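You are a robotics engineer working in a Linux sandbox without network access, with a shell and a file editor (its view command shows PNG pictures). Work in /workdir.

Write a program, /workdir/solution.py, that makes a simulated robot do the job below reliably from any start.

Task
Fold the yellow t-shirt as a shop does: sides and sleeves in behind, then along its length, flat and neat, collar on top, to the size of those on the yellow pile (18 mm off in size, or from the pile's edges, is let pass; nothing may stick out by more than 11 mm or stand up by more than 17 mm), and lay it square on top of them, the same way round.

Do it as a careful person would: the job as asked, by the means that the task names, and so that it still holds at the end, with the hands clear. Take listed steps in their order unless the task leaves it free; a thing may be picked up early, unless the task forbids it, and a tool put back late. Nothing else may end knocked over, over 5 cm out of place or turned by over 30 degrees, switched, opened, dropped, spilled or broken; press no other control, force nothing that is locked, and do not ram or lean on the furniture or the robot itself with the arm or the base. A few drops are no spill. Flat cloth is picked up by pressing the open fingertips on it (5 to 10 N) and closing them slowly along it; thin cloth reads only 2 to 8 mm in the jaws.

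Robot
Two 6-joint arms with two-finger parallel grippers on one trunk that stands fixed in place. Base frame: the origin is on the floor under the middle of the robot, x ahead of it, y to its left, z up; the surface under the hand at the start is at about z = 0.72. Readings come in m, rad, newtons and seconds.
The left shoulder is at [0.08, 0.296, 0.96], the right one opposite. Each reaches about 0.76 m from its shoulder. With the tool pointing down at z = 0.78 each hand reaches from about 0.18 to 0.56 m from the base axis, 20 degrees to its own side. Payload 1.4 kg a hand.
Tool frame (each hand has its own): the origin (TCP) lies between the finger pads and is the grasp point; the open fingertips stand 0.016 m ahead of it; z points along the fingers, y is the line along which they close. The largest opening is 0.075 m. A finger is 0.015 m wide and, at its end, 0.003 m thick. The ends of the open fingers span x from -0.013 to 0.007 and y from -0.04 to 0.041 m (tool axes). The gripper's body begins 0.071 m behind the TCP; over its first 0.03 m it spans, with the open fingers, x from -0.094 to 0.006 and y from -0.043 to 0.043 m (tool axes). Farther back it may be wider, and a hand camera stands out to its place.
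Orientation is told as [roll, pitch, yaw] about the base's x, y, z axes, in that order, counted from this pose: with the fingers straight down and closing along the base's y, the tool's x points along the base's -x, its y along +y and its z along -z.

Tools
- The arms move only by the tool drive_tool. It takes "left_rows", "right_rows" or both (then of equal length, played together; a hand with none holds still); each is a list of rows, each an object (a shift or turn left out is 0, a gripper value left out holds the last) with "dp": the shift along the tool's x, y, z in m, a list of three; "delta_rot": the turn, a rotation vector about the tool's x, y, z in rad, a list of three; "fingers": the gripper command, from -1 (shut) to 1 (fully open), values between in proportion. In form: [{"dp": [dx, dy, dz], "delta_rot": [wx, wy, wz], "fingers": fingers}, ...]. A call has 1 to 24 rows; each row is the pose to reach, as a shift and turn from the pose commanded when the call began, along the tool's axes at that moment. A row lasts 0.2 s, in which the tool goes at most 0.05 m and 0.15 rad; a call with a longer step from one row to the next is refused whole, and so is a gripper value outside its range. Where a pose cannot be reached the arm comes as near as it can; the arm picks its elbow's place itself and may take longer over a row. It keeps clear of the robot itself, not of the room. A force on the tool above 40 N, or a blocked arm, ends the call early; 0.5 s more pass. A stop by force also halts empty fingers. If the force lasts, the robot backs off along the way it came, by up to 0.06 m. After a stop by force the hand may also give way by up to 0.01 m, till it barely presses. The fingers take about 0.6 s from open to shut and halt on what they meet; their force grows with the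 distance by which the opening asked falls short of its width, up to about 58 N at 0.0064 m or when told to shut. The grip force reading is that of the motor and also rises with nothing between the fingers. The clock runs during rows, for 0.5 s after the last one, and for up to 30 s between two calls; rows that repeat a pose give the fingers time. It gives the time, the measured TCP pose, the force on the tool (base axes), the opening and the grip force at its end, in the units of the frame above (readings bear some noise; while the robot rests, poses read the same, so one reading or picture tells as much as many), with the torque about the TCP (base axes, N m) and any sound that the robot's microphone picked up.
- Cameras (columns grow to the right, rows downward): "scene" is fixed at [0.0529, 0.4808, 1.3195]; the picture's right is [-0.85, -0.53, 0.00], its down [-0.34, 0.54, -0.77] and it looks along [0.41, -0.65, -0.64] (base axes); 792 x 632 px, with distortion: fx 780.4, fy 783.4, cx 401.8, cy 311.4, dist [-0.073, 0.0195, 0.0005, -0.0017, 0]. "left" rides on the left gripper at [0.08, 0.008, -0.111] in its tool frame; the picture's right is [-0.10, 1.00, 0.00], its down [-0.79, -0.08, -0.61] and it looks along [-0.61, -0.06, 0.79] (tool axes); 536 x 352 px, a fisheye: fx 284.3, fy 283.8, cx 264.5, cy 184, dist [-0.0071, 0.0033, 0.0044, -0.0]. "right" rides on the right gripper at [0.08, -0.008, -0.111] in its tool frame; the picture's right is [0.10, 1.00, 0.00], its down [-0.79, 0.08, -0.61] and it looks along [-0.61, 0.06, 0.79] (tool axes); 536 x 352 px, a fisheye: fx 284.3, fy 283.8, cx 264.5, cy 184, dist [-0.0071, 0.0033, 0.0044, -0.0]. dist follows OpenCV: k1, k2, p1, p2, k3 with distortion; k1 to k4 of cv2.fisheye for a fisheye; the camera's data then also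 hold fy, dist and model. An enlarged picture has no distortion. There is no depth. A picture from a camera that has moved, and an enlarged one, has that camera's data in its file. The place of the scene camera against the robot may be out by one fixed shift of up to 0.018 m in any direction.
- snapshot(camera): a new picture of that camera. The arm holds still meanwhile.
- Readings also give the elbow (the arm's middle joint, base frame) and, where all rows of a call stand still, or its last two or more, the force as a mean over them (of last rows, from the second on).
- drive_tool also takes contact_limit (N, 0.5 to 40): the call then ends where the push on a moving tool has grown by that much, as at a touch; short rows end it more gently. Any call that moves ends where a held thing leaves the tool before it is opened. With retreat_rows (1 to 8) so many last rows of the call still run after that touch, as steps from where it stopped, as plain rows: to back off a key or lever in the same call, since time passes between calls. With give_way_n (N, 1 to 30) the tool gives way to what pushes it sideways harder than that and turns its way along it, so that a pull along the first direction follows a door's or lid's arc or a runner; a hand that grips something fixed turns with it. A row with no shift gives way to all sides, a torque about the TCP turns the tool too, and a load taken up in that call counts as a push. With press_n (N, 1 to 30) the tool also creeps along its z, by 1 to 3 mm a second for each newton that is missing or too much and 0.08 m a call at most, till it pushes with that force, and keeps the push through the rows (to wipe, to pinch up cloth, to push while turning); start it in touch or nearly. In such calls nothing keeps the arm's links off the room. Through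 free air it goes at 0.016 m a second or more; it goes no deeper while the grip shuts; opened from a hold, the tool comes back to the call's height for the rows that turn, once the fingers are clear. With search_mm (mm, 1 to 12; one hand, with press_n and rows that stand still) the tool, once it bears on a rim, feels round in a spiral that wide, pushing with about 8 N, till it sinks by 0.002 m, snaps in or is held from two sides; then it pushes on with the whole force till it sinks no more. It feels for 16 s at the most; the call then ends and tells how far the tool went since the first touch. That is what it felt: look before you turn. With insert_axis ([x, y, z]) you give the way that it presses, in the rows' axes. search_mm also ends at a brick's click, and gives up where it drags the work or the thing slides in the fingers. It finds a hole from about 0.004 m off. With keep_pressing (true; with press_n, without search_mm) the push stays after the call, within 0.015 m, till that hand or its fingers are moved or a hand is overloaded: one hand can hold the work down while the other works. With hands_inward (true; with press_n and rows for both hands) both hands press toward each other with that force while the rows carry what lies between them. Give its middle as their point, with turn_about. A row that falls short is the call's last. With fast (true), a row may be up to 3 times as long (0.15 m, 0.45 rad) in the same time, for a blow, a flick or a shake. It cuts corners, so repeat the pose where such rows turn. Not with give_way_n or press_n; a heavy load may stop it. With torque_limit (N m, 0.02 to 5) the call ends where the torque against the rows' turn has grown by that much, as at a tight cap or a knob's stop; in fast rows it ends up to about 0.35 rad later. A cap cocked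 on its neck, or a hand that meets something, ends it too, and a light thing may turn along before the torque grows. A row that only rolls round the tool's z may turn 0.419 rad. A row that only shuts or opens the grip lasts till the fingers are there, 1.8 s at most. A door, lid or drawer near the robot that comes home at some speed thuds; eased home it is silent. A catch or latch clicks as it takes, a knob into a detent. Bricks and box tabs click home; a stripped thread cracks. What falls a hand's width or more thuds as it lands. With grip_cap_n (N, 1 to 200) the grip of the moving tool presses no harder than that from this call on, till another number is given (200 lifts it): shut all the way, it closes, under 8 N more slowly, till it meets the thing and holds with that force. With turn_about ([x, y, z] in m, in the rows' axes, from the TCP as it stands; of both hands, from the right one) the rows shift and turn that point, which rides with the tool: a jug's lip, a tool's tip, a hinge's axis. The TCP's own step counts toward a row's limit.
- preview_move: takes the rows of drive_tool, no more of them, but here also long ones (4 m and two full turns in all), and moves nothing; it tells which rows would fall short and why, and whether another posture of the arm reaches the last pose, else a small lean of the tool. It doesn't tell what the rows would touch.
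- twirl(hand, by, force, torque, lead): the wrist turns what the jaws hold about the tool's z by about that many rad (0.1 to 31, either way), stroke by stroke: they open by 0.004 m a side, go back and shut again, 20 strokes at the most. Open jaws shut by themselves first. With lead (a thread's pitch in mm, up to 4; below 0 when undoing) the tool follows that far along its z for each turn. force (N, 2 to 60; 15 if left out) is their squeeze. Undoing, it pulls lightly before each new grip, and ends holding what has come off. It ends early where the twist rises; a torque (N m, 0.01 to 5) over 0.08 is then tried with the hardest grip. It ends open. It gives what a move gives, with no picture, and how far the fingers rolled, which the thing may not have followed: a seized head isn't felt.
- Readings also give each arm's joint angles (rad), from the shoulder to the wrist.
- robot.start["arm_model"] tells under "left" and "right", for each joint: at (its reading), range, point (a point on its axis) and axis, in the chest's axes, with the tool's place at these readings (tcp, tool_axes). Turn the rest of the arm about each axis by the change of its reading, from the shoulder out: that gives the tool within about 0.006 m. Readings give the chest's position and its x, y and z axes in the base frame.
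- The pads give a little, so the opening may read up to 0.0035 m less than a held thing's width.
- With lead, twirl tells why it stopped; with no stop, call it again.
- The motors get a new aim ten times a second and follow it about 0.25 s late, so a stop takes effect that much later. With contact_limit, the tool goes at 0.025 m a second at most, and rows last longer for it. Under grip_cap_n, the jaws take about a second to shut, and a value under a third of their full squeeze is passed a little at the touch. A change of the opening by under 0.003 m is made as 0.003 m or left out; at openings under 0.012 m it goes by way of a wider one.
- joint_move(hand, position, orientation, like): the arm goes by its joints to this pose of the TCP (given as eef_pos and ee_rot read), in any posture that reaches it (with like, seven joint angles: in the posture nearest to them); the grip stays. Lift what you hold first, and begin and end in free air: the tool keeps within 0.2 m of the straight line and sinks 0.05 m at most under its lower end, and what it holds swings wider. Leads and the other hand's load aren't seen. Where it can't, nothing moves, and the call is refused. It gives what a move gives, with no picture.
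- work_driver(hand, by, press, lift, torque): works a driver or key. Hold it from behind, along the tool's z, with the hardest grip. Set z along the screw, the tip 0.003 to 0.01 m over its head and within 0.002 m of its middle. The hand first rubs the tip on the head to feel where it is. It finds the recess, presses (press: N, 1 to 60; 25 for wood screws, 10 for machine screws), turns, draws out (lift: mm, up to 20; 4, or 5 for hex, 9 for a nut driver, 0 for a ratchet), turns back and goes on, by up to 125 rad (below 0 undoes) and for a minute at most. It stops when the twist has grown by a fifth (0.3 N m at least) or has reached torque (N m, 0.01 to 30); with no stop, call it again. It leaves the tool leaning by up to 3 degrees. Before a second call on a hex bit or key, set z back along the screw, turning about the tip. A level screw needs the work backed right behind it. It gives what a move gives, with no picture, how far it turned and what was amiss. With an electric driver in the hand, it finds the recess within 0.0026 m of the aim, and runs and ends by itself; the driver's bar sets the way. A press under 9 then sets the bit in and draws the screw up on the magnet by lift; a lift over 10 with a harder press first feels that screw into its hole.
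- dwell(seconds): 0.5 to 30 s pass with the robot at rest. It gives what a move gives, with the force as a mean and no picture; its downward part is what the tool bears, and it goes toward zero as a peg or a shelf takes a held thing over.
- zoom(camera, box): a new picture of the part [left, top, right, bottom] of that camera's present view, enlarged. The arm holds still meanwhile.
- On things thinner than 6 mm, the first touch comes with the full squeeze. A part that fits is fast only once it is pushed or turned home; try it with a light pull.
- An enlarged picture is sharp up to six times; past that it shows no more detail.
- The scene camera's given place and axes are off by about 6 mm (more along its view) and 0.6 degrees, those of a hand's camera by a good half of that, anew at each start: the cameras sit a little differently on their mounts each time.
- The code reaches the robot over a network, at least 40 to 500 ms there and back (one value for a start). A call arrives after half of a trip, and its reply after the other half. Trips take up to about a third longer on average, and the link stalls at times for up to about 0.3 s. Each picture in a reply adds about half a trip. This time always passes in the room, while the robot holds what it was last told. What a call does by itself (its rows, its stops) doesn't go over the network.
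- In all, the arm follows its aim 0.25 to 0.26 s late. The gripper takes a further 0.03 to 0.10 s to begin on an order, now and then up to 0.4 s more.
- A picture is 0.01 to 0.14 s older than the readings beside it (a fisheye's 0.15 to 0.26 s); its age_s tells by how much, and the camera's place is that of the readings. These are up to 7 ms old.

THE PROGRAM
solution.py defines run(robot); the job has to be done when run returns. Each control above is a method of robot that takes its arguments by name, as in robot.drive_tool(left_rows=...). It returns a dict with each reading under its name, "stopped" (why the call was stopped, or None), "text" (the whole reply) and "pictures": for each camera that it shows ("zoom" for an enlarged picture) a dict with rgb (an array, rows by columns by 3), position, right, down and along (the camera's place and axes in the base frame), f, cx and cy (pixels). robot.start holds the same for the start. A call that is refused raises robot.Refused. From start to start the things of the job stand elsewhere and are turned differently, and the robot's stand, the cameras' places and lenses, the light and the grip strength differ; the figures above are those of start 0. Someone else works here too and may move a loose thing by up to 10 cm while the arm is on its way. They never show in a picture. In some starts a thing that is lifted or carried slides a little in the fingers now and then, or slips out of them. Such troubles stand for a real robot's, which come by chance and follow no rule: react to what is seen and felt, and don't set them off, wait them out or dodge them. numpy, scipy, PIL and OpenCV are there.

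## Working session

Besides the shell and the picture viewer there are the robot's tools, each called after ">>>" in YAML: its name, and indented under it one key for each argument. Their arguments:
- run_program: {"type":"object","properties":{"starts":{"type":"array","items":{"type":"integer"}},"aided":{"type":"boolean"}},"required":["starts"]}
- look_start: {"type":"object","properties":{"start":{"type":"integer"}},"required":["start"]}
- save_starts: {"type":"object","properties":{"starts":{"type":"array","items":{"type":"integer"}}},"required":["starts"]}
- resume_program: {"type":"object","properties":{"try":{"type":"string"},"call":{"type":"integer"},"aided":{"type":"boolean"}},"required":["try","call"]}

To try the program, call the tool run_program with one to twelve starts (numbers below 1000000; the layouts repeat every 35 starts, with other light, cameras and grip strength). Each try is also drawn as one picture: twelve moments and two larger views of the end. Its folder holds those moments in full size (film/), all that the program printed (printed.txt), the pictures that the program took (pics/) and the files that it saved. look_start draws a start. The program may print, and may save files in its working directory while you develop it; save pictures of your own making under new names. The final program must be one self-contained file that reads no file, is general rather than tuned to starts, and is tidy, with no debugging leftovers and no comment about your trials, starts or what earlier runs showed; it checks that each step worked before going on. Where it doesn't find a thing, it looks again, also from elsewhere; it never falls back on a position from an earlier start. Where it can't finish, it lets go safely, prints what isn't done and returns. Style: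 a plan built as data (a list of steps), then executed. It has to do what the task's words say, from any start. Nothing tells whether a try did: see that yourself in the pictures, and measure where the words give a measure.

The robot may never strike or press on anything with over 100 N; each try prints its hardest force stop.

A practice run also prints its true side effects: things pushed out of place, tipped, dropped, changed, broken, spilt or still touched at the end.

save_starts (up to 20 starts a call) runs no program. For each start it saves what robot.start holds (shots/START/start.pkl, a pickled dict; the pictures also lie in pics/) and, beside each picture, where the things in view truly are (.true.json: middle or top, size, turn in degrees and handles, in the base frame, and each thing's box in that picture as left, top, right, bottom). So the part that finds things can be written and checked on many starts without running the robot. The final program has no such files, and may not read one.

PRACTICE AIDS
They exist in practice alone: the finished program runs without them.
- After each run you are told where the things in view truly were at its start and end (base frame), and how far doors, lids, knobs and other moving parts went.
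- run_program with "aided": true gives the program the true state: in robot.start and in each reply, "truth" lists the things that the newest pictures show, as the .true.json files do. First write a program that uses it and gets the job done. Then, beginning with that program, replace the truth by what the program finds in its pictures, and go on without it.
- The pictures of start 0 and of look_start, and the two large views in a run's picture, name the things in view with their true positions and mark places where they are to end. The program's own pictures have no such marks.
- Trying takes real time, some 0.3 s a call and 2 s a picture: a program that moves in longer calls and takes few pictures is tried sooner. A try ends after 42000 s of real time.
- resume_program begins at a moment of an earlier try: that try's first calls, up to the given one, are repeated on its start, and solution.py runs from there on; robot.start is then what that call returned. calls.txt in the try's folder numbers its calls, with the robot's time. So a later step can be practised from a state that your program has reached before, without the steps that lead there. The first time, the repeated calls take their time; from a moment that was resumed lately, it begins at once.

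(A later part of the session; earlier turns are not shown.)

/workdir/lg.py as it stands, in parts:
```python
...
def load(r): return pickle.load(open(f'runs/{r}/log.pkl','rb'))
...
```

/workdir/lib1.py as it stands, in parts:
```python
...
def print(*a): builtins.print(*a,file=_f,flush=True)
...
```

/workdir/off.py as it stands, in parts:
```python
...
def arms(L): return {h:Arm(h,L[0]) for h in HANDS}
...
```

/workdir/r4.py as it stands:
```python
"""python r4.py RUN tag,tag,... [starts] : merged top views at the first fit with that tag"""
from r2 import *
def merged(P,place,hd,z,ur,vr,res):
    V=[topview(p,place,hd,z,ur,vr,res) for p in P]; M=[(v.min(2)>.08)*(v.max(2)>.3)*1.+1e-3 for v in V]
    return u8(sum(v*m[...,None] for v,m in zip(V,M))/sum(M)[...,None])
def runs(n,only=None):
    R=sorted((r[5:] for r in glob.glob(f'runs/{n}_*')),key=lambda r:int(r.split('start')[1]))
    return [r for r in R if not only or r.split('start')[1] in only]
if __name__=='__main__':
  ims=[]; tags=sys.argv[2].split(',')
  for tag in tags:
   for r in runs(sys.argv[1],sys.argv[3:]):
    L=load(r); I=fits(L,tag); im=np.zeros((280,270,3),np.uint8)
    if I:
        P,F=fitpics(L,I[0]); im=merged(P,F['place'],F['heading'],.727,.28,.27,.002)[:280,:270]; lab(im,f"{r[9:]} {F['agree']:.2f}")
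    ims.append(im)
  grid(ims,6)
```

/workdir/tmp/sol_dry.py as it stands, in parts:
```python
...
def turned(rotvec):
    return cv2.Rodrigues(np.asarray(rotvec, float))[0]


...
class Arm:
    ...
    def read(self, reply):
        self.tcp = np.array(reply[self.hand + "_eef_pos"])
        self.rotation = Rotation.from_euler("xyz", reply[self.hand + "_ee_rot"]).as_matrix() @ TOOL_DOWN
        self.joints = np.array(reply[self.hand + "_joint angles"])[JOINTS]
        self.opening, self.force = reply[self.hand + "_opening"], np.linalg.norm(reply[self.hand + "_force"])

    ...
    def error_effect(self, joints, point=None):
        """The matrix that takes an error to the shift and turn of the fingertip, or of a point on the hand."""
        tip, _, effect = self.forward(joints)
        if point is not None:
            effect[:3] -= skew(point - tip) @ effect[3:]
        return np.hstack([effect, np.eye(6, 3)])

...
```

```bash
cd /workdir; for s in 1523 1543 1463; do echo == $s; grep -A2 -E "turn_shirt/turn/slide/(press|follow)" runs/040_start$s/log.txt | grep -E "^ +r " | cut -c1-130; grep -A1 -E "push_pile" runs/040_start$s/log.txt | grep -E "^ +r " | cut -c1-130; done; python - <<'E'
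from r4 import *
import pickle
for s in (1523,1543,1566,1049,1502,1463,1519,1066,1440):
    r=f'040_start{s}'; L=load(r); A=arms(L); out=[]
    for d in L:
        for F in d.get('fits',[]):
            if F['shape'] in('PILE',) and len(F['errors'])==1: e=F['errors'][0][1]
    i=next(i for i,d in enumerate(L) if d['tag'].endswith('push_pile/follow')); d=L[i-1]; a=A['right']; a.read(d); a.error=e
    sl=a.error_effect(a.joints)@e; R=turned(sl[3:])@a.rotation
    print(s,'slip z %.1f'%(sl[2]*1e3),'rot',np.round(np.degrees(sl[3:]),1),'true roll %.1f'%np.degrees(np.arcsin(R[2,1])),'tilt %.1f'%np.degrees(np.arcsin(R[2,0])),'| end',end=' ')
    d=L[i]; a.read(d); sl=a.error_effect(a.joints)@e; R=turned(sl[3:])@a.rotation; print('slip z %.1f'%(sl[2]*1e3),'roll %.1f'%np.degrees(np.arcsin(R[2,1])),'tilt %.1f'%np.degrees(np.arcsin(R[2,0])))
E
python - <<'E'
from PIL import Image
import glob
ims=[Image.open(sorted(glob.glob(f'/workdir/runs/040_start{s}/film/*'))[-1]) for s in (1523,)]
print(sorted(glob.glob('/workdir/runs/040_start1523/film/*')),ims[0].size)
E
```

```text
== 1523
      r [ 0.3065 -0.0568  0.7281] off [0.2 0.5 2.1] F [-0.9, -2.0, 6.6] 0.05
      r [ 0.3061 -0.056   0.728 ] off [-0.3  1.3  2. ] F [0.6, -0.2, 7.3] 0.05
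      r [ 0.4883 -0.1407  0.7245] off [-14.6  -0.1  -3.5] F [-8.0, -0.9, 4.6] 0.05
      r [ 0.4192 -0.0654  0.8695] off [-0.7 -1.4 -0.5] F [-3.4, -3.3, -0.8] 0.075
      r [ 0.4189 -0.0648  0.7341] off [-0.9 -0.8  1.1] F [-5.0, -4.6, 2.6] 0.075
      r [ 0.4425 -0.262   0.7347] off [ 1.7 -0.1  1.7] F [3.0, 2.7, 4.3] 0.075
      r [ 0.468  -0.2295  0.87  ] off [ 2.4 -0.1 -4.7] F [7.7, 2.7, 1.0] 0.075
      r [ 0.3966 -0.1917  0.869 ] off [-0.5 -0.3 -1. ] F [-2.8, -1.2, -0.3] 0.075
      r [ 0.397  -0.1924  0.7357] off [-0.1 -1.1  2.7] F [-0.9, 0.1, 4.7] 0.075
      r [ 0.2943 -0.3018  0.7348] off [9.1 2.7 1.8] F [5.6, 10.7, 23.6] 0.0748
      r [ 0.2959 -0.2654  0.868 ] off [-4.9 -3.1 -6.8] F [-0.3, -0.9, -0.6] 0.075
== 1543
      r [ 0.3383 -0.1615  0.7256] off [ 1.9  2.6 -0.4] F [-0.6, -0.2, 1.9] 0.05
      r [ 0.3381 -0.1615  0.7247] off [ 1.7  2.6 -1.3] F [-1.6, -0.8, 8.0] 0.0499
      r [ 0.4931 -0.2614  0.7204] off [-10.5   0.2  -4.3] F [-5.0, -0.2, 6.8] 0.05
      r [ 0.4076 -0.0662  0.8706] off [ 0.1 -0.7  0.6] F [-2.4, -2.9, -1.2] 0.0751
      r [ 0.4076 -0.0652  0.7317] off [ 0.1  0.2 -1.3] F [-0.5, 0.4, 1.2] 0.0751
      r [ 0.4429 -0.2675  0.7363] off [0.5 1.8 3.3] F [2.0, 2.9, 2.4] 0.0751
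      r [ 0.4438 -0.2287  0.8726] off [ 1.2 -1.2 -3.8] F [-1.3, -0.4, -1.6] 0.0751
      r [ 0.3938 -0.2159  0.8728] off [ 0.1 -0.4  2.8] F [2.0, 1.1, -0.6] 0.0751
      r [ 0.3945 -0.2151  0.7339] off [0.8 0.3 0.9] F [-0.9, -0.1, 0.9] 0.0751
      r [ 0.3795 -0.3404  0.7363] off [5.4 0.7 3.3] F [0.2, 6.6, 11.4] 0.0749
      r [ 0.3678 -0.303   0.8726] off [-2.2 -1.5 -3.7] F [0.0, -0.1, -2.3] 0.0751
      r [ 0.4024 -0.279   0.872 ] off [ 0.4 -0.8  2. ] F [-3.1, -1.5, -1.3] 0.0751
      r [ 0.4025 -0.2805  0.7325] off [ 0.5 -2.3 -0.5] F [-2.3, -0.9, 2.9] 0.0751
      r [ 0.4658 -0.4432  0.737 ] off [-0.7  4.   4. ] F [-3.2, 4.4, 6.1] 0.0751
      r [ 0.4647 -0.4066  0.8735] off [ 2.1 -3.3 -3.5] F [-0.1, -0.6, -1.0] 0.0751
== 1463
      r [ 0.3208 -0.0532  0.7257] off [ 0.6  0.7 -0.3] F [-0.7, -0.4, 1.1] 0.0499
      r [ 0.3208 -0.053   0.7215] off [ 0.5  0.9 -4.5] F [-0.5, -0.8, 8.3] 0.0499
      r [ 0.4912 -0.1428  0.7223] off [-11.1   0.2   0.8] F [-6.3, -1.2, 6.4] 0.0499
      r [ 0.4123 -0.0649  0.8676] off [-1.2 -0.2 -2.4] F [-3.9, -4.2, -0.8] 0.075
      r [ 0.4135 -0.0669  0.736 ] off [-0.  -2.3  3. ] F [1.6, 2.6, -0.1] 0.075
      r [ 0.433  -0.2493  0.7355] off [0.3 4.8 2.5] F [3.9, 5.9, 7.9] 0.075
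      r [ 0.4551 -0.2182  0.8701] off [ 2.4 -3.7 -5.5] F [3.6, 1.1, 1.4] 0.075
      r [ 0.3755 -0.1763  0.8696] off [ 0.  -0.3 -0.4] F [-1.6, -1.6, -0.2] 0.075
      r [ 0.3749 -0.1762  0.7368] off [-0.6 -0.3  3.8] F [-0.3, 0.1, 0.2] 0.075
      r [ 0.2772 -0.2975  0.7286] off [ 1.1  2.8 -4.4] F [0.2, 3.4, -1.0] 0.075
      r [ 0.2826 -0.2574  0.8699] off [3.2 0.1 1.3] F [0.8, 0.2, -1.4] 0.075
1523 slip z 8.7 rot [-4.6  3.4 -2.1] true roll 1.5 tilt 16.8 | end slip z 9.8 roll 0.6 tilt 17.2
1543 slip z 8.8 rot [-3.8 -0.7 -2.1] true roll 1.3 tilt 16.0 | end slip z 8.3 roll 1.9 tilt 15.7
1566 slip z 10.1 rot [-3.6  2.9  1. ] true roll 0.8 tilt 15.1 | end slip z 7.5 roll 0.9 tilt 14.1
1049 slip z 5.2 rot [ 0.1 -2.1 -0. ] true roll 0.8 tilt 16.1 | end slip z 4.5 roll 1.2 tilt 15.5
1502 slip z 10.0 rot [-1.8 -0.2 -2.5] true roll 1.4 tilt 17.3 | end slip z 10.0 roll 1.6 tilt 16.8
1463 slip z 6.8 rot [ 0.9 -0.5 -3.2] true roll 1.6 tilt 16.5 | end slip z 6.6 roll 2.0 tilt 15.7
1519 slip z 15.8 rot [ 0.3 -0.9 -0.7] true roll 0.5 tilt 15.7 | end slip z 15.2 roll 0.4 tilt 14.3
1066 slip z 10.8 rot [ 2.2 -0.7  2.7] true roll 1.1 tilt 14.8 | end slip z 10.6 roll 1.0 tilt 14.2
1440 slip z 6.4 rot [0.7 4.2 1.2] true roll 0.1 tilt 15.3 | end slip z 6.8 roll -0.3 tilt 14.4
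['/workdir/runs/040_start1523/film/00_0s.png', '/workdir/runs/040_start1523/film/01_16s.png', '/workdir/runs/040_start1523/film/02_33s.png', '/workdir/runs/040_start1523/film/03_47s.png', '/workdir/runs/040_start1523/film/04_60s.png', '/workdir/runs/040_start1523/film/05_78s.png', '/workdir/runs/040_start1523/film/06_92s.png', '/workdir/runs/040_start1523/film/07_107s.png', '/workdir/runs/040_start1523/film/08_127s.png', '/workdir/runs/040_start1523/film/09_144s.png', '/workdir/runs/040_start1523/film/10_164s.png', '/workdir/runs/040_start1523/film/11_182s.png'] (640, 400)
```

View /workdir/runs/040_start1523/film.png

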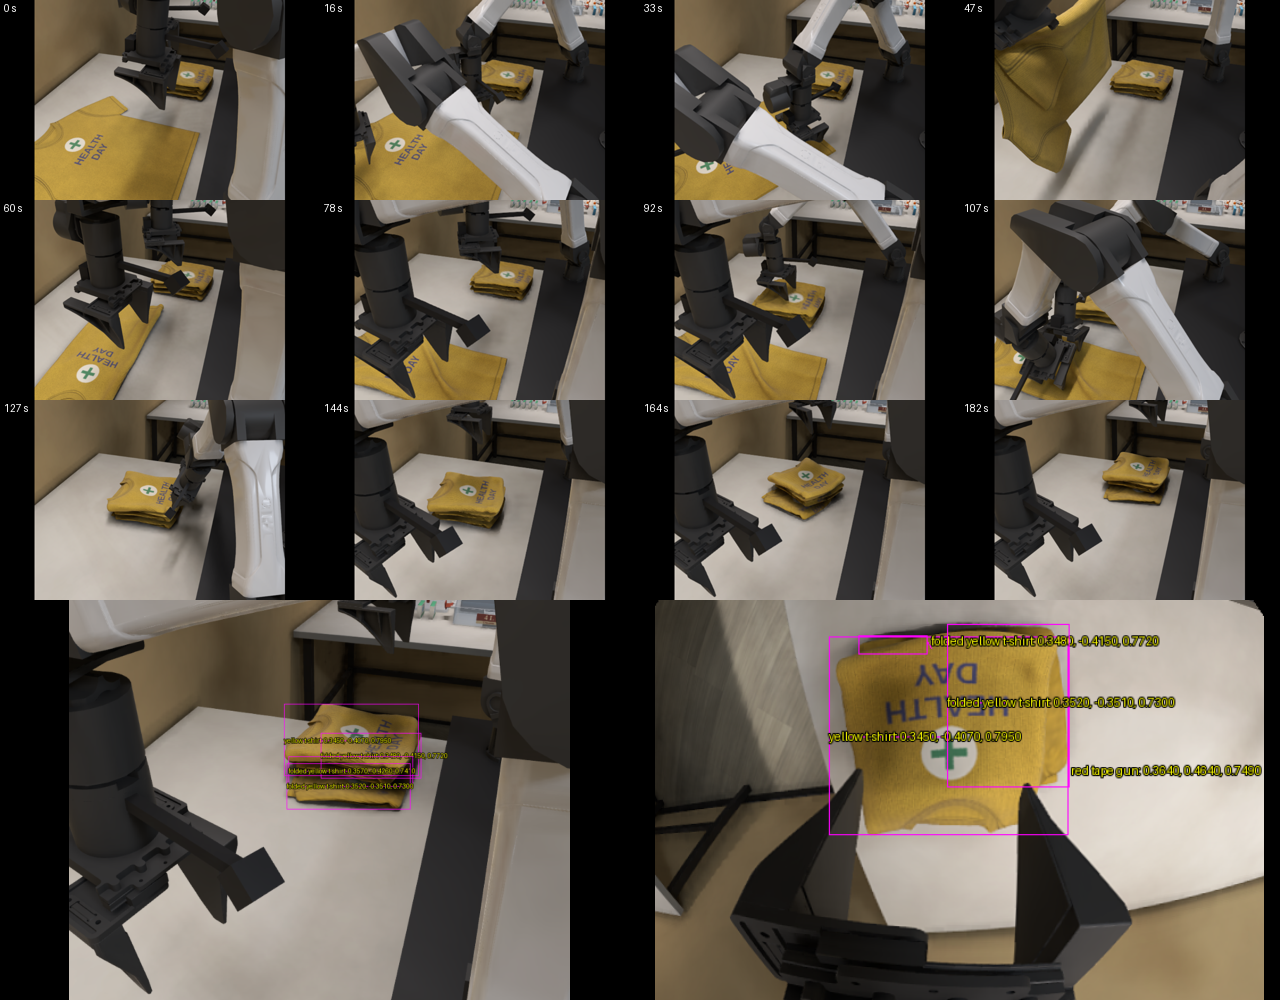

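```bash
cd /workdir; wc -l src/*.py; cat src/e_job.py
```

```text
  171 src/a_geom.py
  202 src/b_vision.py
   27 src/c_shapes.py
  124 src/d_move.py
  407 src/e_job.py
   20 src/x_extra.py
   27 src/x_ghost.py
   44 src/x_lays.py
   66 src/z_dev.py
 1088 total


# ---------------------------------------------------------------- the job

TRIES = 3
TOLERANCE = 0.018                     # how far the folded shirt's edges may lie from the pile's
AGREEMENT = 0.6                       # the share of an outline that has to match the pictures
SURVEY = [{"left": [0.28, 0.20, 0.975, -10, 0, 0], "right": [0.28, -0.30, 0.975, -10, 0, 0]},
          {"left": [0.28, 0.20, 0.975, -35, 0, 0], "right": [0.28, -0.15, 0.975, 25, 0, 0]}]
ELSEWHERE = np.array([[0, 0, 0, 0, 0, 0], [0.03, 0.04, 0.05, 15, 0, 0], [-0.02, -0.04, 0.07, -15, -8, 0]])
PARKED = [0.32, 0.30, 0.96, -20, 0, 0]

SLANT = 53                            # the heading at which both hands reach the shirt's left side
SIDE_PINCHES = [(0.208, 0.100), (HEM + 0.025, 0.109)]     # on the left fold, at the shoulder and at the hem
SIDE_SPAN = 0.428
SIDE_FOLD_X, SIDE_END = 0.405, -0.018  # where the shirt is hung up, and how far beyond that the hands let go
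STRIP_PLACE = np.array([0.44, 0.125])
STRIP_TOUCHES = [(0.115, 0.06, -45, 10), (-0.12, -0.02, -42, -18)]     # the tilts keep the arms apart
TAUT = 0.006                          # how far each hand draws outward while they slide the shirt

NEAR_PILE_Y = -0.21
FOLD_AT = -0.01                       # where the strip is pinched, along its length
FOLD_SPAN, LAY_SPAN, FOLD_OPENING = 0.135, 0.141, 0.06
PRESSED = TABLE + 0.005               # where fingertips truly are that press on the strip
FOLD_TILT, HANG_TILT = 24, 48         # the hands tilt further while the strip hangs, which keeps its sides shut
FOLD_VIEW = dict(height=0.13, span=0.17, tilt=22)
LAY = [(0.128, 0.285, 45, 48), (0.123, 0.23, 42, 48), (-0.003, 0.123, 33, 28),     # along the pile, height above it,
       (-0.071, 0.055, 26, 24), (-0.099, 0.024, 24, 24), (-0.111, 0.016, 24, 24)]  # swing, tilt

PUSH_ANGLE = -85.5                    # from the pile's heading to a push square on its left side
PUSH_HEIGHT, PUSH_TILT = 0.013, -15   # only the lowest shirt is touched
FRICTION_RADIUS = 0.094               # how far from its middle the pile's weight bears, on average
PUSHES = np.array([(length, length * rate) for length in np.r_[0, np.arange(0.03, 0.19, 0.015)] for rate in range(-450, 451, 50)])


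class Job:
    """The hands, and the shirt and the pile as last seen."""

    def __init__(self, robot):
        self.hands = Hands(robot)
        self.shirt = self.pile = None
        self.home = None              # the pile where it stood before it was touched
        self.bare_pile = None         # the pile where it stood to take the shirt
        self.attempt = 0

    def sight(self, pictures, guess, doubt, least_edges):
        """The thing as the pictures show it, or None. The hands are then steered by what they saw."""
        thing = fit(pictures, guess, doubt, 2.5 * PLAY)
        if thing.edge_count < least_edges or thing.agreement < AGREEMENT:
            return None
        for picture in pictures:
            picture.arm.error = picture.error
        return thing

    def find(self, expected, view):
        """Look for a thing round the place where it is expected, from elsewhere if need be."""
        x, y = expected.place
        for shift in ELSEWHERE:
            for hand in view:
                self.hands.arms[hand].error = self.hands.arms[hand].usual_error
            self.hands.move({hand: view[hand] + shift for hand in view}, WIDE)
            pictures = self.hands.look(view)
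            guess = search(pictures, expected.shape, (x - 0.13, x + 0.13, y - 0.13, y + 0.13), expected.heading + np.arange(-42, 43, 6))
            thing = self.sight(pictures, guess, 0.05, 35)
            if thing:
                return thing
        raise Trouble(f"the {expected.shape.name} is not to be seen")

    def find_shirt(self):
        y = self.shirt.place[1]
        self.shirt = self.find(self.shirt, {"left": [0.30, y + 0.17, 0.965, -15, 0, 0], "right": [0.28, min(y - 0.17, -0.1), 0.965, 22, 0, 0]})

    def find_pile(self):
        self.pile = self.find(self.pile, {"right": [*self.pile.at(-0.05, 0), self.pile.shape.top + 0.19, self.pile.heading, 0, 0]})

    def look_again(self, thing, hands=HANDS):
        """A thing as the hands see it from where they are, just before they touch it."""
        seen = self.sight(self.hands.look(hands), thing, 0.03, 20)
        if not seen:
            raise Trouble(f"the {thing.shape.name} no longer lies where it was seen")
        return seen

    def pinch(self, poses, opening, force, plumb=False):
        """Pinch the shirt; wider and more slowly if that has failed before."""
        self.hands.pinch(poses, opening + 0.007 * self.attempt, force, 2 + self.attempt, plumb)

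    def turn(self, place, heading, touches, opening, delay):
        """Slide the shirt to a new place and heading; a delay over 1 holds the shift back.

        Each hand has a touch: its u, v and yaw on the shirt, and the tilt that it takes on the way."""
        shirt, count = self.shirt, int(np.clip(abs(heading - self.shirt.heading) / 4.4, 10, 22))
        paths = {hand: [] for hand in HANDS}
        for k in np.r_[0, eased(count)]:
            stage = Thing(shirt.shape, shirt.place + (place - shirt.place) * k ** delay, shirt.heading + (heading - shirt.heading) * k, shirt.warp)
            for hand, (u, v, yaw, tilt) in zip(HANDS, touches):
                point = stage.at(u, v) + TAUT * k * unit(stage.heading + bearing((u, v)))
                needed = self.hands.arms[hand].tilt_needed(point, stage.heading + yaw) if shirt.shape is STRIP else 0
                paths[hand].append([*point, shirt.shape.top, stage.heading + yaw, needed + tilt * k, 0])
        self.hands.slide({hand: np.array(path) for hand, path in paths.items()}, 5, opening)
        self.shirt = Thing(shirt.shape, place, heading)

    def strip_axis(self):
        """A point on the middle line of the strip's collar half, abreast of the badge, and that line's heading."""
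        shirt = self.shirt
        near, far = ((shirt.at(u, v) + shirt.at(u, -v)) / 2 for u, v in STRIP_SIDE[1:])
        heading = bearing(far - near)
        return near + unit(heading) * ((shirt.at(*STRIP.badge) - near) @ unit(heading)), heading

    def pile_left(self):
        return max(self.pile.at(u, WIDTH / 2 + 0.008)[1] for u in (-LENGTH / 2, LENGTH / 2))

    def let_go(self):
        """Lay down what the hands hold, open them and raise them."""
        hands = self.hands
        if any(HOLDING < arm.opening < 0.022 for arm in hands.arms.values()):
            tips = [arm.tip() for arm in hands.arms.values()]
            floor = PILE_TOP if any(np.linalg.norm(tip[:2] - self.pile.place) < 0.16 for tip in tips) else TABLE
            goals = hands.shifted(HANDS, [0, 0, min(floor + 0.03 - min(tip[2] for tip in tips), 0)])
            with suppress(Trouble):
                hands.move({hand: goal * [1, 1, 1, 1, 0.6, 0.4] for hand, goal in goals.items()})
        with suppress(Trouble):
            hands.release([0, 0], 0.04)
        with suppress(Trouble):
            hands.move({hand: goal * [1, 1, 1, 1, 1, 0] for hand, goal in hands.shifted(HANDS, [0, 0, 0.02]).items()})


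# ---------------------------------------------------------------- the steps

def survey(job):
    """Find the shirt and the pile, and learn the arms' errors from the shirt's known outline."""
    pictures = []
    for view in SURVEY:
        job.hands.move({hand: view[hand] + ELSEWHERE[job.attempt] for hand in HANDS}, WIDE)
        pictures += job.hands.look()
    guess = search(pictures, FLAT, (0.28, 0.64, -0.2, 0.28), np.arange(-40, 41, 5))
    shirt = fit(pictures, guess, 0.05, ERROR_SPREAD, (0.06, 0.045, 0.03, 0.018, 0.01, 0.008))
    if shirt.edge_count < 120 or shirt.agreement < 0.85:
        raise Trouble("no yellow t-shirt is seen lying flat")
    for arm in job.hands.arms.values():
        arm.usual_error = arm.error = np.mean([picture.error for picture in pictures if picture.arm is arm], 0)
    job.shirt = Thing(SHIRT, shirt.place, shirt.heading)
    area = (0.22, 0.58, -0.64, min(shirt.place[1] - 0.27, -0.18))
    job.pile = search([picture for picture in pictures if picture.arm.hand == "right"], PILE, area, np.arange(-40, 41, 5))


def pile_is_seen(job):
    job.find_pile()


def turn_shirt(job):
    job.find_shirt()
    shirt = job.shirt
    room = 0 if job.attempt else np.clip(job.pile_left() + 0.315 - shirt.place[1], 0, 0.03)
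    sleeve = np.clip(0.61 - shirt.at(0, 0.17)[0], 0.07, 0.1)
    job.turn(np.array([0.495, shirt.place[1] + room]), SLANT, [(sleeve, 0.17, -40, 0), (-0.14, -0.115, -40, 0)], 0.05, 0.8)


def side_is_in_reach(job):
    job.find_shirt()
    far, near = (job.shirt.at(*pinch)[0] for pinch in SIDE_PINCHES)
    if abs(job.shirt.heading - SLANT) > 12 or near < 0.245 or far > 0.58:
        raise Trouble("the shirt's left side is out of reach")


def fold_sides(job):
    """Hang the shirt from its left fold, lay its right side down, and lay the body back over it."""
    if job.attempt:
        job.find_shirt()
    hands = job.hands
    tilt = hands.arms["left"].tilt_needed(job.shirt.at(*SIDE_PINCHES[0]), job.shirt.heading)

    def over(height):
        return np.r_[between(*(job.shirt.at(*pinch) for pinch in SIDE_PINCHES), SHIRT.top + height), 0, tilt, 0]

    def at(out, height, swing, rise):
        """A row for abreast, and the direction in which a hand gives out more cloth there."""
        return [*(origin + out * unit(-3)), TABLE + height, -3, SIDE_SPAN, swing, 8, 0, *unit(180 - rise)]

    for height in 0.08, 0.03:
        hands.move(abreast(over(height), facing=False))
        job.shirt = job.look_again(job.shirt)
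    job.pinch(abreast(over(0), facing=False), 0.035, 7)
    begin = np.r_[over(0), 0, 0]
    origin = np.array([SIDE_FOLD_X, max(job.pile_left() + 0.275, min(0.03, job.shirt.place[1] + 0.04))])
    lifted = [*(begin[:2] + [0.012, -0.008]), TABLE + 0.08, begin[3] + 2, SIDE_SPAN, 7, tilt, 0, 0, 0]
    swung = [*((begin[:2] + origin) / 2 + [0.02, 0]), TABLE + 0.27, (begin[3] - 3) / 2, SIDE_SPAN, 26, tilt / 2 + 8, 4, 0, 0]
    hanging, spread = at(0, 0.41, 46, 90), at(0.19, 0.2, 36, 90)
    for waypoints, count in [
            ([begin, lifted], 4),
            ([lifted, swung, hanging], 13),
            ([hanging, at(0.02, 0.37, 44, 90), spread], 10),
            ([spread, at(SIDE_END + 0.118, 0.118, 27, 45), at(SIDE_END + 0.022, 0.035, 25, 10), at(SIDE_END, 0.014, 25, 0)], 12)]:
        rows = curve(waypoints, count)
        paths = abreast(rows[:, :8], facing=False)
        for hand, (_, v) in zip(HANDS, SIDE_PINCHES):
            paths[hand][:, [0, 2]] += 2 * (v - 0.095) * rows[:, 8:]
        hands.carry(paths)
    hands.release([-0.02, 0])
    job.shirt = Thing(STRIP, origin + (SIDE_END + 0.093) * unit(-3), 88)


def sides_are_in(job):
    job.find_shirt()


def turn_strip(job):
    if job.attempt:
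        job.find_shirt()
    job.turn(STRIP_PLACE, -3, STRIP_TOUCHES, WIDE, 2)


def strip_is_ahead(job):
    job.find_shirt()
    if abs(job.shirt.heading) > 16 or np.linalg.norm(job.shirt.place - STRIP_PLACE) > 0.04:
        raise Trouble("the strip does not lie straight ahead")


def near_pile(home):
    """The pile where both hands reach it clear of the robot's body, turned toward its way home."""
    x = np.clip(home.place[0], 0.392, 0.425)
    return Thing(PILE, [x, NEAR_PILE_Y], np.clip(home.heading / 3 + 200 * (home.place[0] - x) - 1, -4, 6))


def fetch_pile(job):
    """Press on the middle of the pile and draw it."""
    job.find_pile()
    pile = job.pile
    job.hands.move({"right": [*pile.at(-0.02, 0), PILE_TOP + 0.09, pile.heading, 0, 0]})
    if np.linalg.norm(job.look_again(pile, ["right"]).place - pile.place) > 0.025:
        raise Trouble("the pile has been moved")
    job.home = job.home or pile
    goal = near_pile(job.home)
    begin, way = np.r_[pile.place, PILE_TOP, pile.heading, 0, 0], np.r_[goal.place - pile.place, 0, goal.heading - pile.heading, 0, 0]
    way[:2] += 0.01 * unit(bearing(way))
    steps = np.r_[0, eased(int(np.clip(np.linalg.norm(way[:2]) / 0.015, 8, 24)))]
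    job.hands.slide({"right": begin + steps[:, None] * way}, 10, WIDE)
    job.pile = goal


def pile_is_near(job):
    job.find_pile()
    job.bare_pile, goal = job.pile, near_pile(job.home)
    if np.linalg.norm(job.pile.place - goal.place) > 0.02 or abs(job.pile.heading - goal.heading) > 7:
        raise Trouble("the pile is not within reach of both hands")


def fold_onto_pile(job):
    """Hang the strip from its middle, and lay both halves on the pile, the hem's half below.

    Both are looked at from the same pose of the hands, so that the cameras' errors cancel."""
    if job.attempt:
        job.find_shirt()
        pile_is_near(job)
    hands = job.hands

    def on_strip(height, swing=0, tilt=FOLD_TILT, span=FOLD_SPAN):
        point, heading = job.strip_axis()
        return [*(point + (FOLD_AT - BADGE) * unit(heading)), STRIP.top + height, heading, span, swing, tilt, tilt]

    def on_pile(along, height, swing=0, tilt=FOLD_TILT, span=LAY_SPAN):
        return [*job.pile.at(along + PILE_MIDDLE[0], PILE_MIDDLE[1]), PILE_TOP + height, job.pile.heading, span, swing, tilt, tilt]

    def carry(waypoints, count):
        hands.carry(abreast(curve(waypoints, count), facing=True))

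    hands.move(abreast(on_pile(-0.03, **FOLD_VIEW), facing=True), FOLD_OPENING)
    job.pile = job.look_again(job.pile)
    errors_at_pile = [arm.error.copy() for arm in hands.arms.values()]
    hands.move(abreast(on_strip(**FOLD_VIEW), facing=True))
    job.shirt = job.look_again(job.shirt)
    hands.move(abreast(on_strip(0.04), facing=True))
    job.pinch(abreast(on_strip(0), facing=True), FOLD_OPENING, 12, plumb=True)
    lifted = on_strip(0.07, 4, tilt=FOLD_TILT + 6)
    hanging = np.add(on_strip(0.32, 32, tilt=HANG_TILT), [0.03, -0.06, 0, (job.pile.heading - job.shirt.heading) / 2, 0, 0, 0, 0])
    lay = [on_pile(*waypoint) for waypoint in LAY]
    for arm, error in zip(hands.arms.values(), errors_at_pile):
        error[-1] += PRESSED - arm.tip()[2]
    carry([on_strip(0), lifted], 4)
    for arm, error in zip(hands.arms.values(), errors_at_pile):
        arm.error = error
    carry([lifted, on_strip(0.16, 12, tilt=HANG_TILT), hanging, lay[0]], 17)
    carry(lay[:3], 10)
    hands.follow(abreast(curve(lay[2:], 10), facing=True))
    job.pile = Thing(ON_PILE, job.bare_pile.at(*PILE_MIDDLE), job.bare_pile.heading)


def hands_are_down(job):
    if any(arm.tip()[2] > PILE_TOP + 0.04 for arm in job.hands.arms.values()):
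        raise Trouble("the hands have not come down on the pile")


def leave_shirt(job):
    if not job.attempt:
        job.hands.release(-0.012 * unit(job.pile.heading), 0.04)
    job.hands.move({"left": PARKED, "right": [*job.pile.at(-0.05, -0.06), 0.98, job.pile.heading + 20, 0, 0]}, WIDE)


def shirt_is_on_pile(job):
    """Each edge of the folded shirt lies on the pile's, as far as the camera can tell."""
    aim = job.pile
    job.find_pile()
    shifts = np.array([job.pile.at(*corner) - aim.at(*corner) for corner in both_sides(PACKET_SIDE)])
    job.pile = job.pile.riding_on(job.bare_pile)
    off = max(abs((shifts[i] + shifts[i - 1]) @ unit(aim.heading + 90 * i)) / 2 for i in range(4))
    if off > TOLERANCE + SLACK:
        raise Trouble(f"an edge of the folded shirt lies {off * 1000:.0f} mm from the pile's")


def next_push(pile, home):
    """The length and turn of the first of the two pushes that bring the pile nearest home; 0 when it is there."""
    length, turn = PUSHES.T
    effort = 0.7 * (length > 0) + turn ** 2 / np.maximum(length, 0.01) / 4000
    first = length * unit(pile.heading + turn / 2 + PUSH_ANGLE)
    second = length * unit(pile.heading + turn[:, None] + turn / 2 + PUSH_ANGLE)
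    miss = (pile.place - home.place)[:, None, None] + first[:, :, None] + second
    askew = pile.heading - home.heading + turn[:, None] + turn
    costs = (miss ** 2).sum(0) / 0.011 ** 2 + (askew / 8) ** 2 + effort[:, None] + effort
    one, two = PUSHES[list(np.unravel_index(costs.argmin(), costs.shape))]
    return one if one[0] else two


def push_pile(job, length, turn):
    """Push low on the pile's left side with both fingertips, off its middle as far as the turn needs."""
    hands, pile = job.hands, job.pile
    offset = np.clip(-np.radians(turn) / length * FRICTION_RADIUS ** 2, -0.04, 0.04)

    def pushed(k):
        return Thing(pile.shape, pile.place + k * length * unit(pile.heading + k * turn / 2 + PUSH_ANGLE), pile.heading + k * turn)

    def beside(stage, gap=0.0, height=PUSH_HEIGHT + 0.002 * job.attempt):
        yaw = stage.heading + PUSH_ANGLE + 180
        return [*(stage.place + (WIDTH / 2 + gap) * unit(yaw) + offset * unit(yaw - 90)), TABLE + height, yaw, PUSH_TILT, 0]

    hands.move({"right": beside(pile, 0.04, 0.15)}, WIDE)
    hands.move({"right": beside(pile, 0.04)})
    job.pile = pushed(1)
    try:
        steps = eased(4 + int(max(length / 0.012, abs(turn) / 3)))
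        hands.follow({"right": [beside(pile, gap) for gap in (0.034, 0.022, 0.01)] + [beside(pushed(k)) for k in steps]})
    finally:
        here = hands.now("right")
        hands.follow({"right": curve([here + np.r_[back * unit(here[3]), up, 0, 0, 0] for back, up in ((0, 0), (0.03, 0.01), (0.04, 0.14))], 7)})


def return_pile(job):
    """Push the pile home by stages, looking after each."""
    if not job.home:
        return
    job.hands.move({"left": PARKED})
    if job.attempt or job.pile.shape is PILE:
        job.find_pile()
    for _ in range(4):
        length, turn = next_push(job.pile, job.home)
        if not length:
            break
        push_pile(job, length, turn)
        job.find_pile()


def pile_is_home(job):
    if job.home and (np.linalg.norm(job.home.place - job.pile.place) > 0.04 or abs(job.home.heading - job.pile.heading) > 25):
        raise Trouble("the pile is not back in its place")


# ---------------------------------------------------------------- the plan
# once: the step cannot be done over when its moves have run through. always: it is done even after a failure.

Step = namedtuple("Step", "name action check once always", defaults=(False, False))

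PLAN = [
    Step("find the shirt and the pile", survey, pile_is_seen),
    Step("turn the shirt within reach of both hands", turn_shirt, side_is_in_reach),
    Step("fold the sides and sleeves in behind", fold_sides, sides_are_in, once=True),
    Step("turn the shirt back", turn_strip, strip_is_ahead),
    Step("draw the pile within reach", fetch_pile, pile_is_near),
    Step("fold the shirt along its length, square on the pile", fold_onto_pile, hands_are_down, once=True),
    Step("leave it lying square on the pile, the hands clear", leave_shirt, shirt_is_on_pile, once=True),
    Step("push the pile back to its place", return_pile, pile_is_home, always=True),
]


def carry_out(job, step):
    """Do a step till its check passes. Gives what is wrong in the end, or None."""
    for job.attempt in range(TRIES):
        ran_through = False
        try:
            step.action(job)
            ran_through = True
            step.check(job)
            return None
        except Trouble as trouble:
            wrong = trouble
        if not ran_through:
            job.let_go()
        elif step.once:
            break
    return wrong


def run(robot):
    job, failed = Job(robot), False
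    for step in PLAN:
        if failed and not step.always:
            print(f"Not done: {step.name}.")
        elif wrong := carry_out(job, step):
            print(f"Not done: {step.name} ({wrong}).")
            failed = True
```

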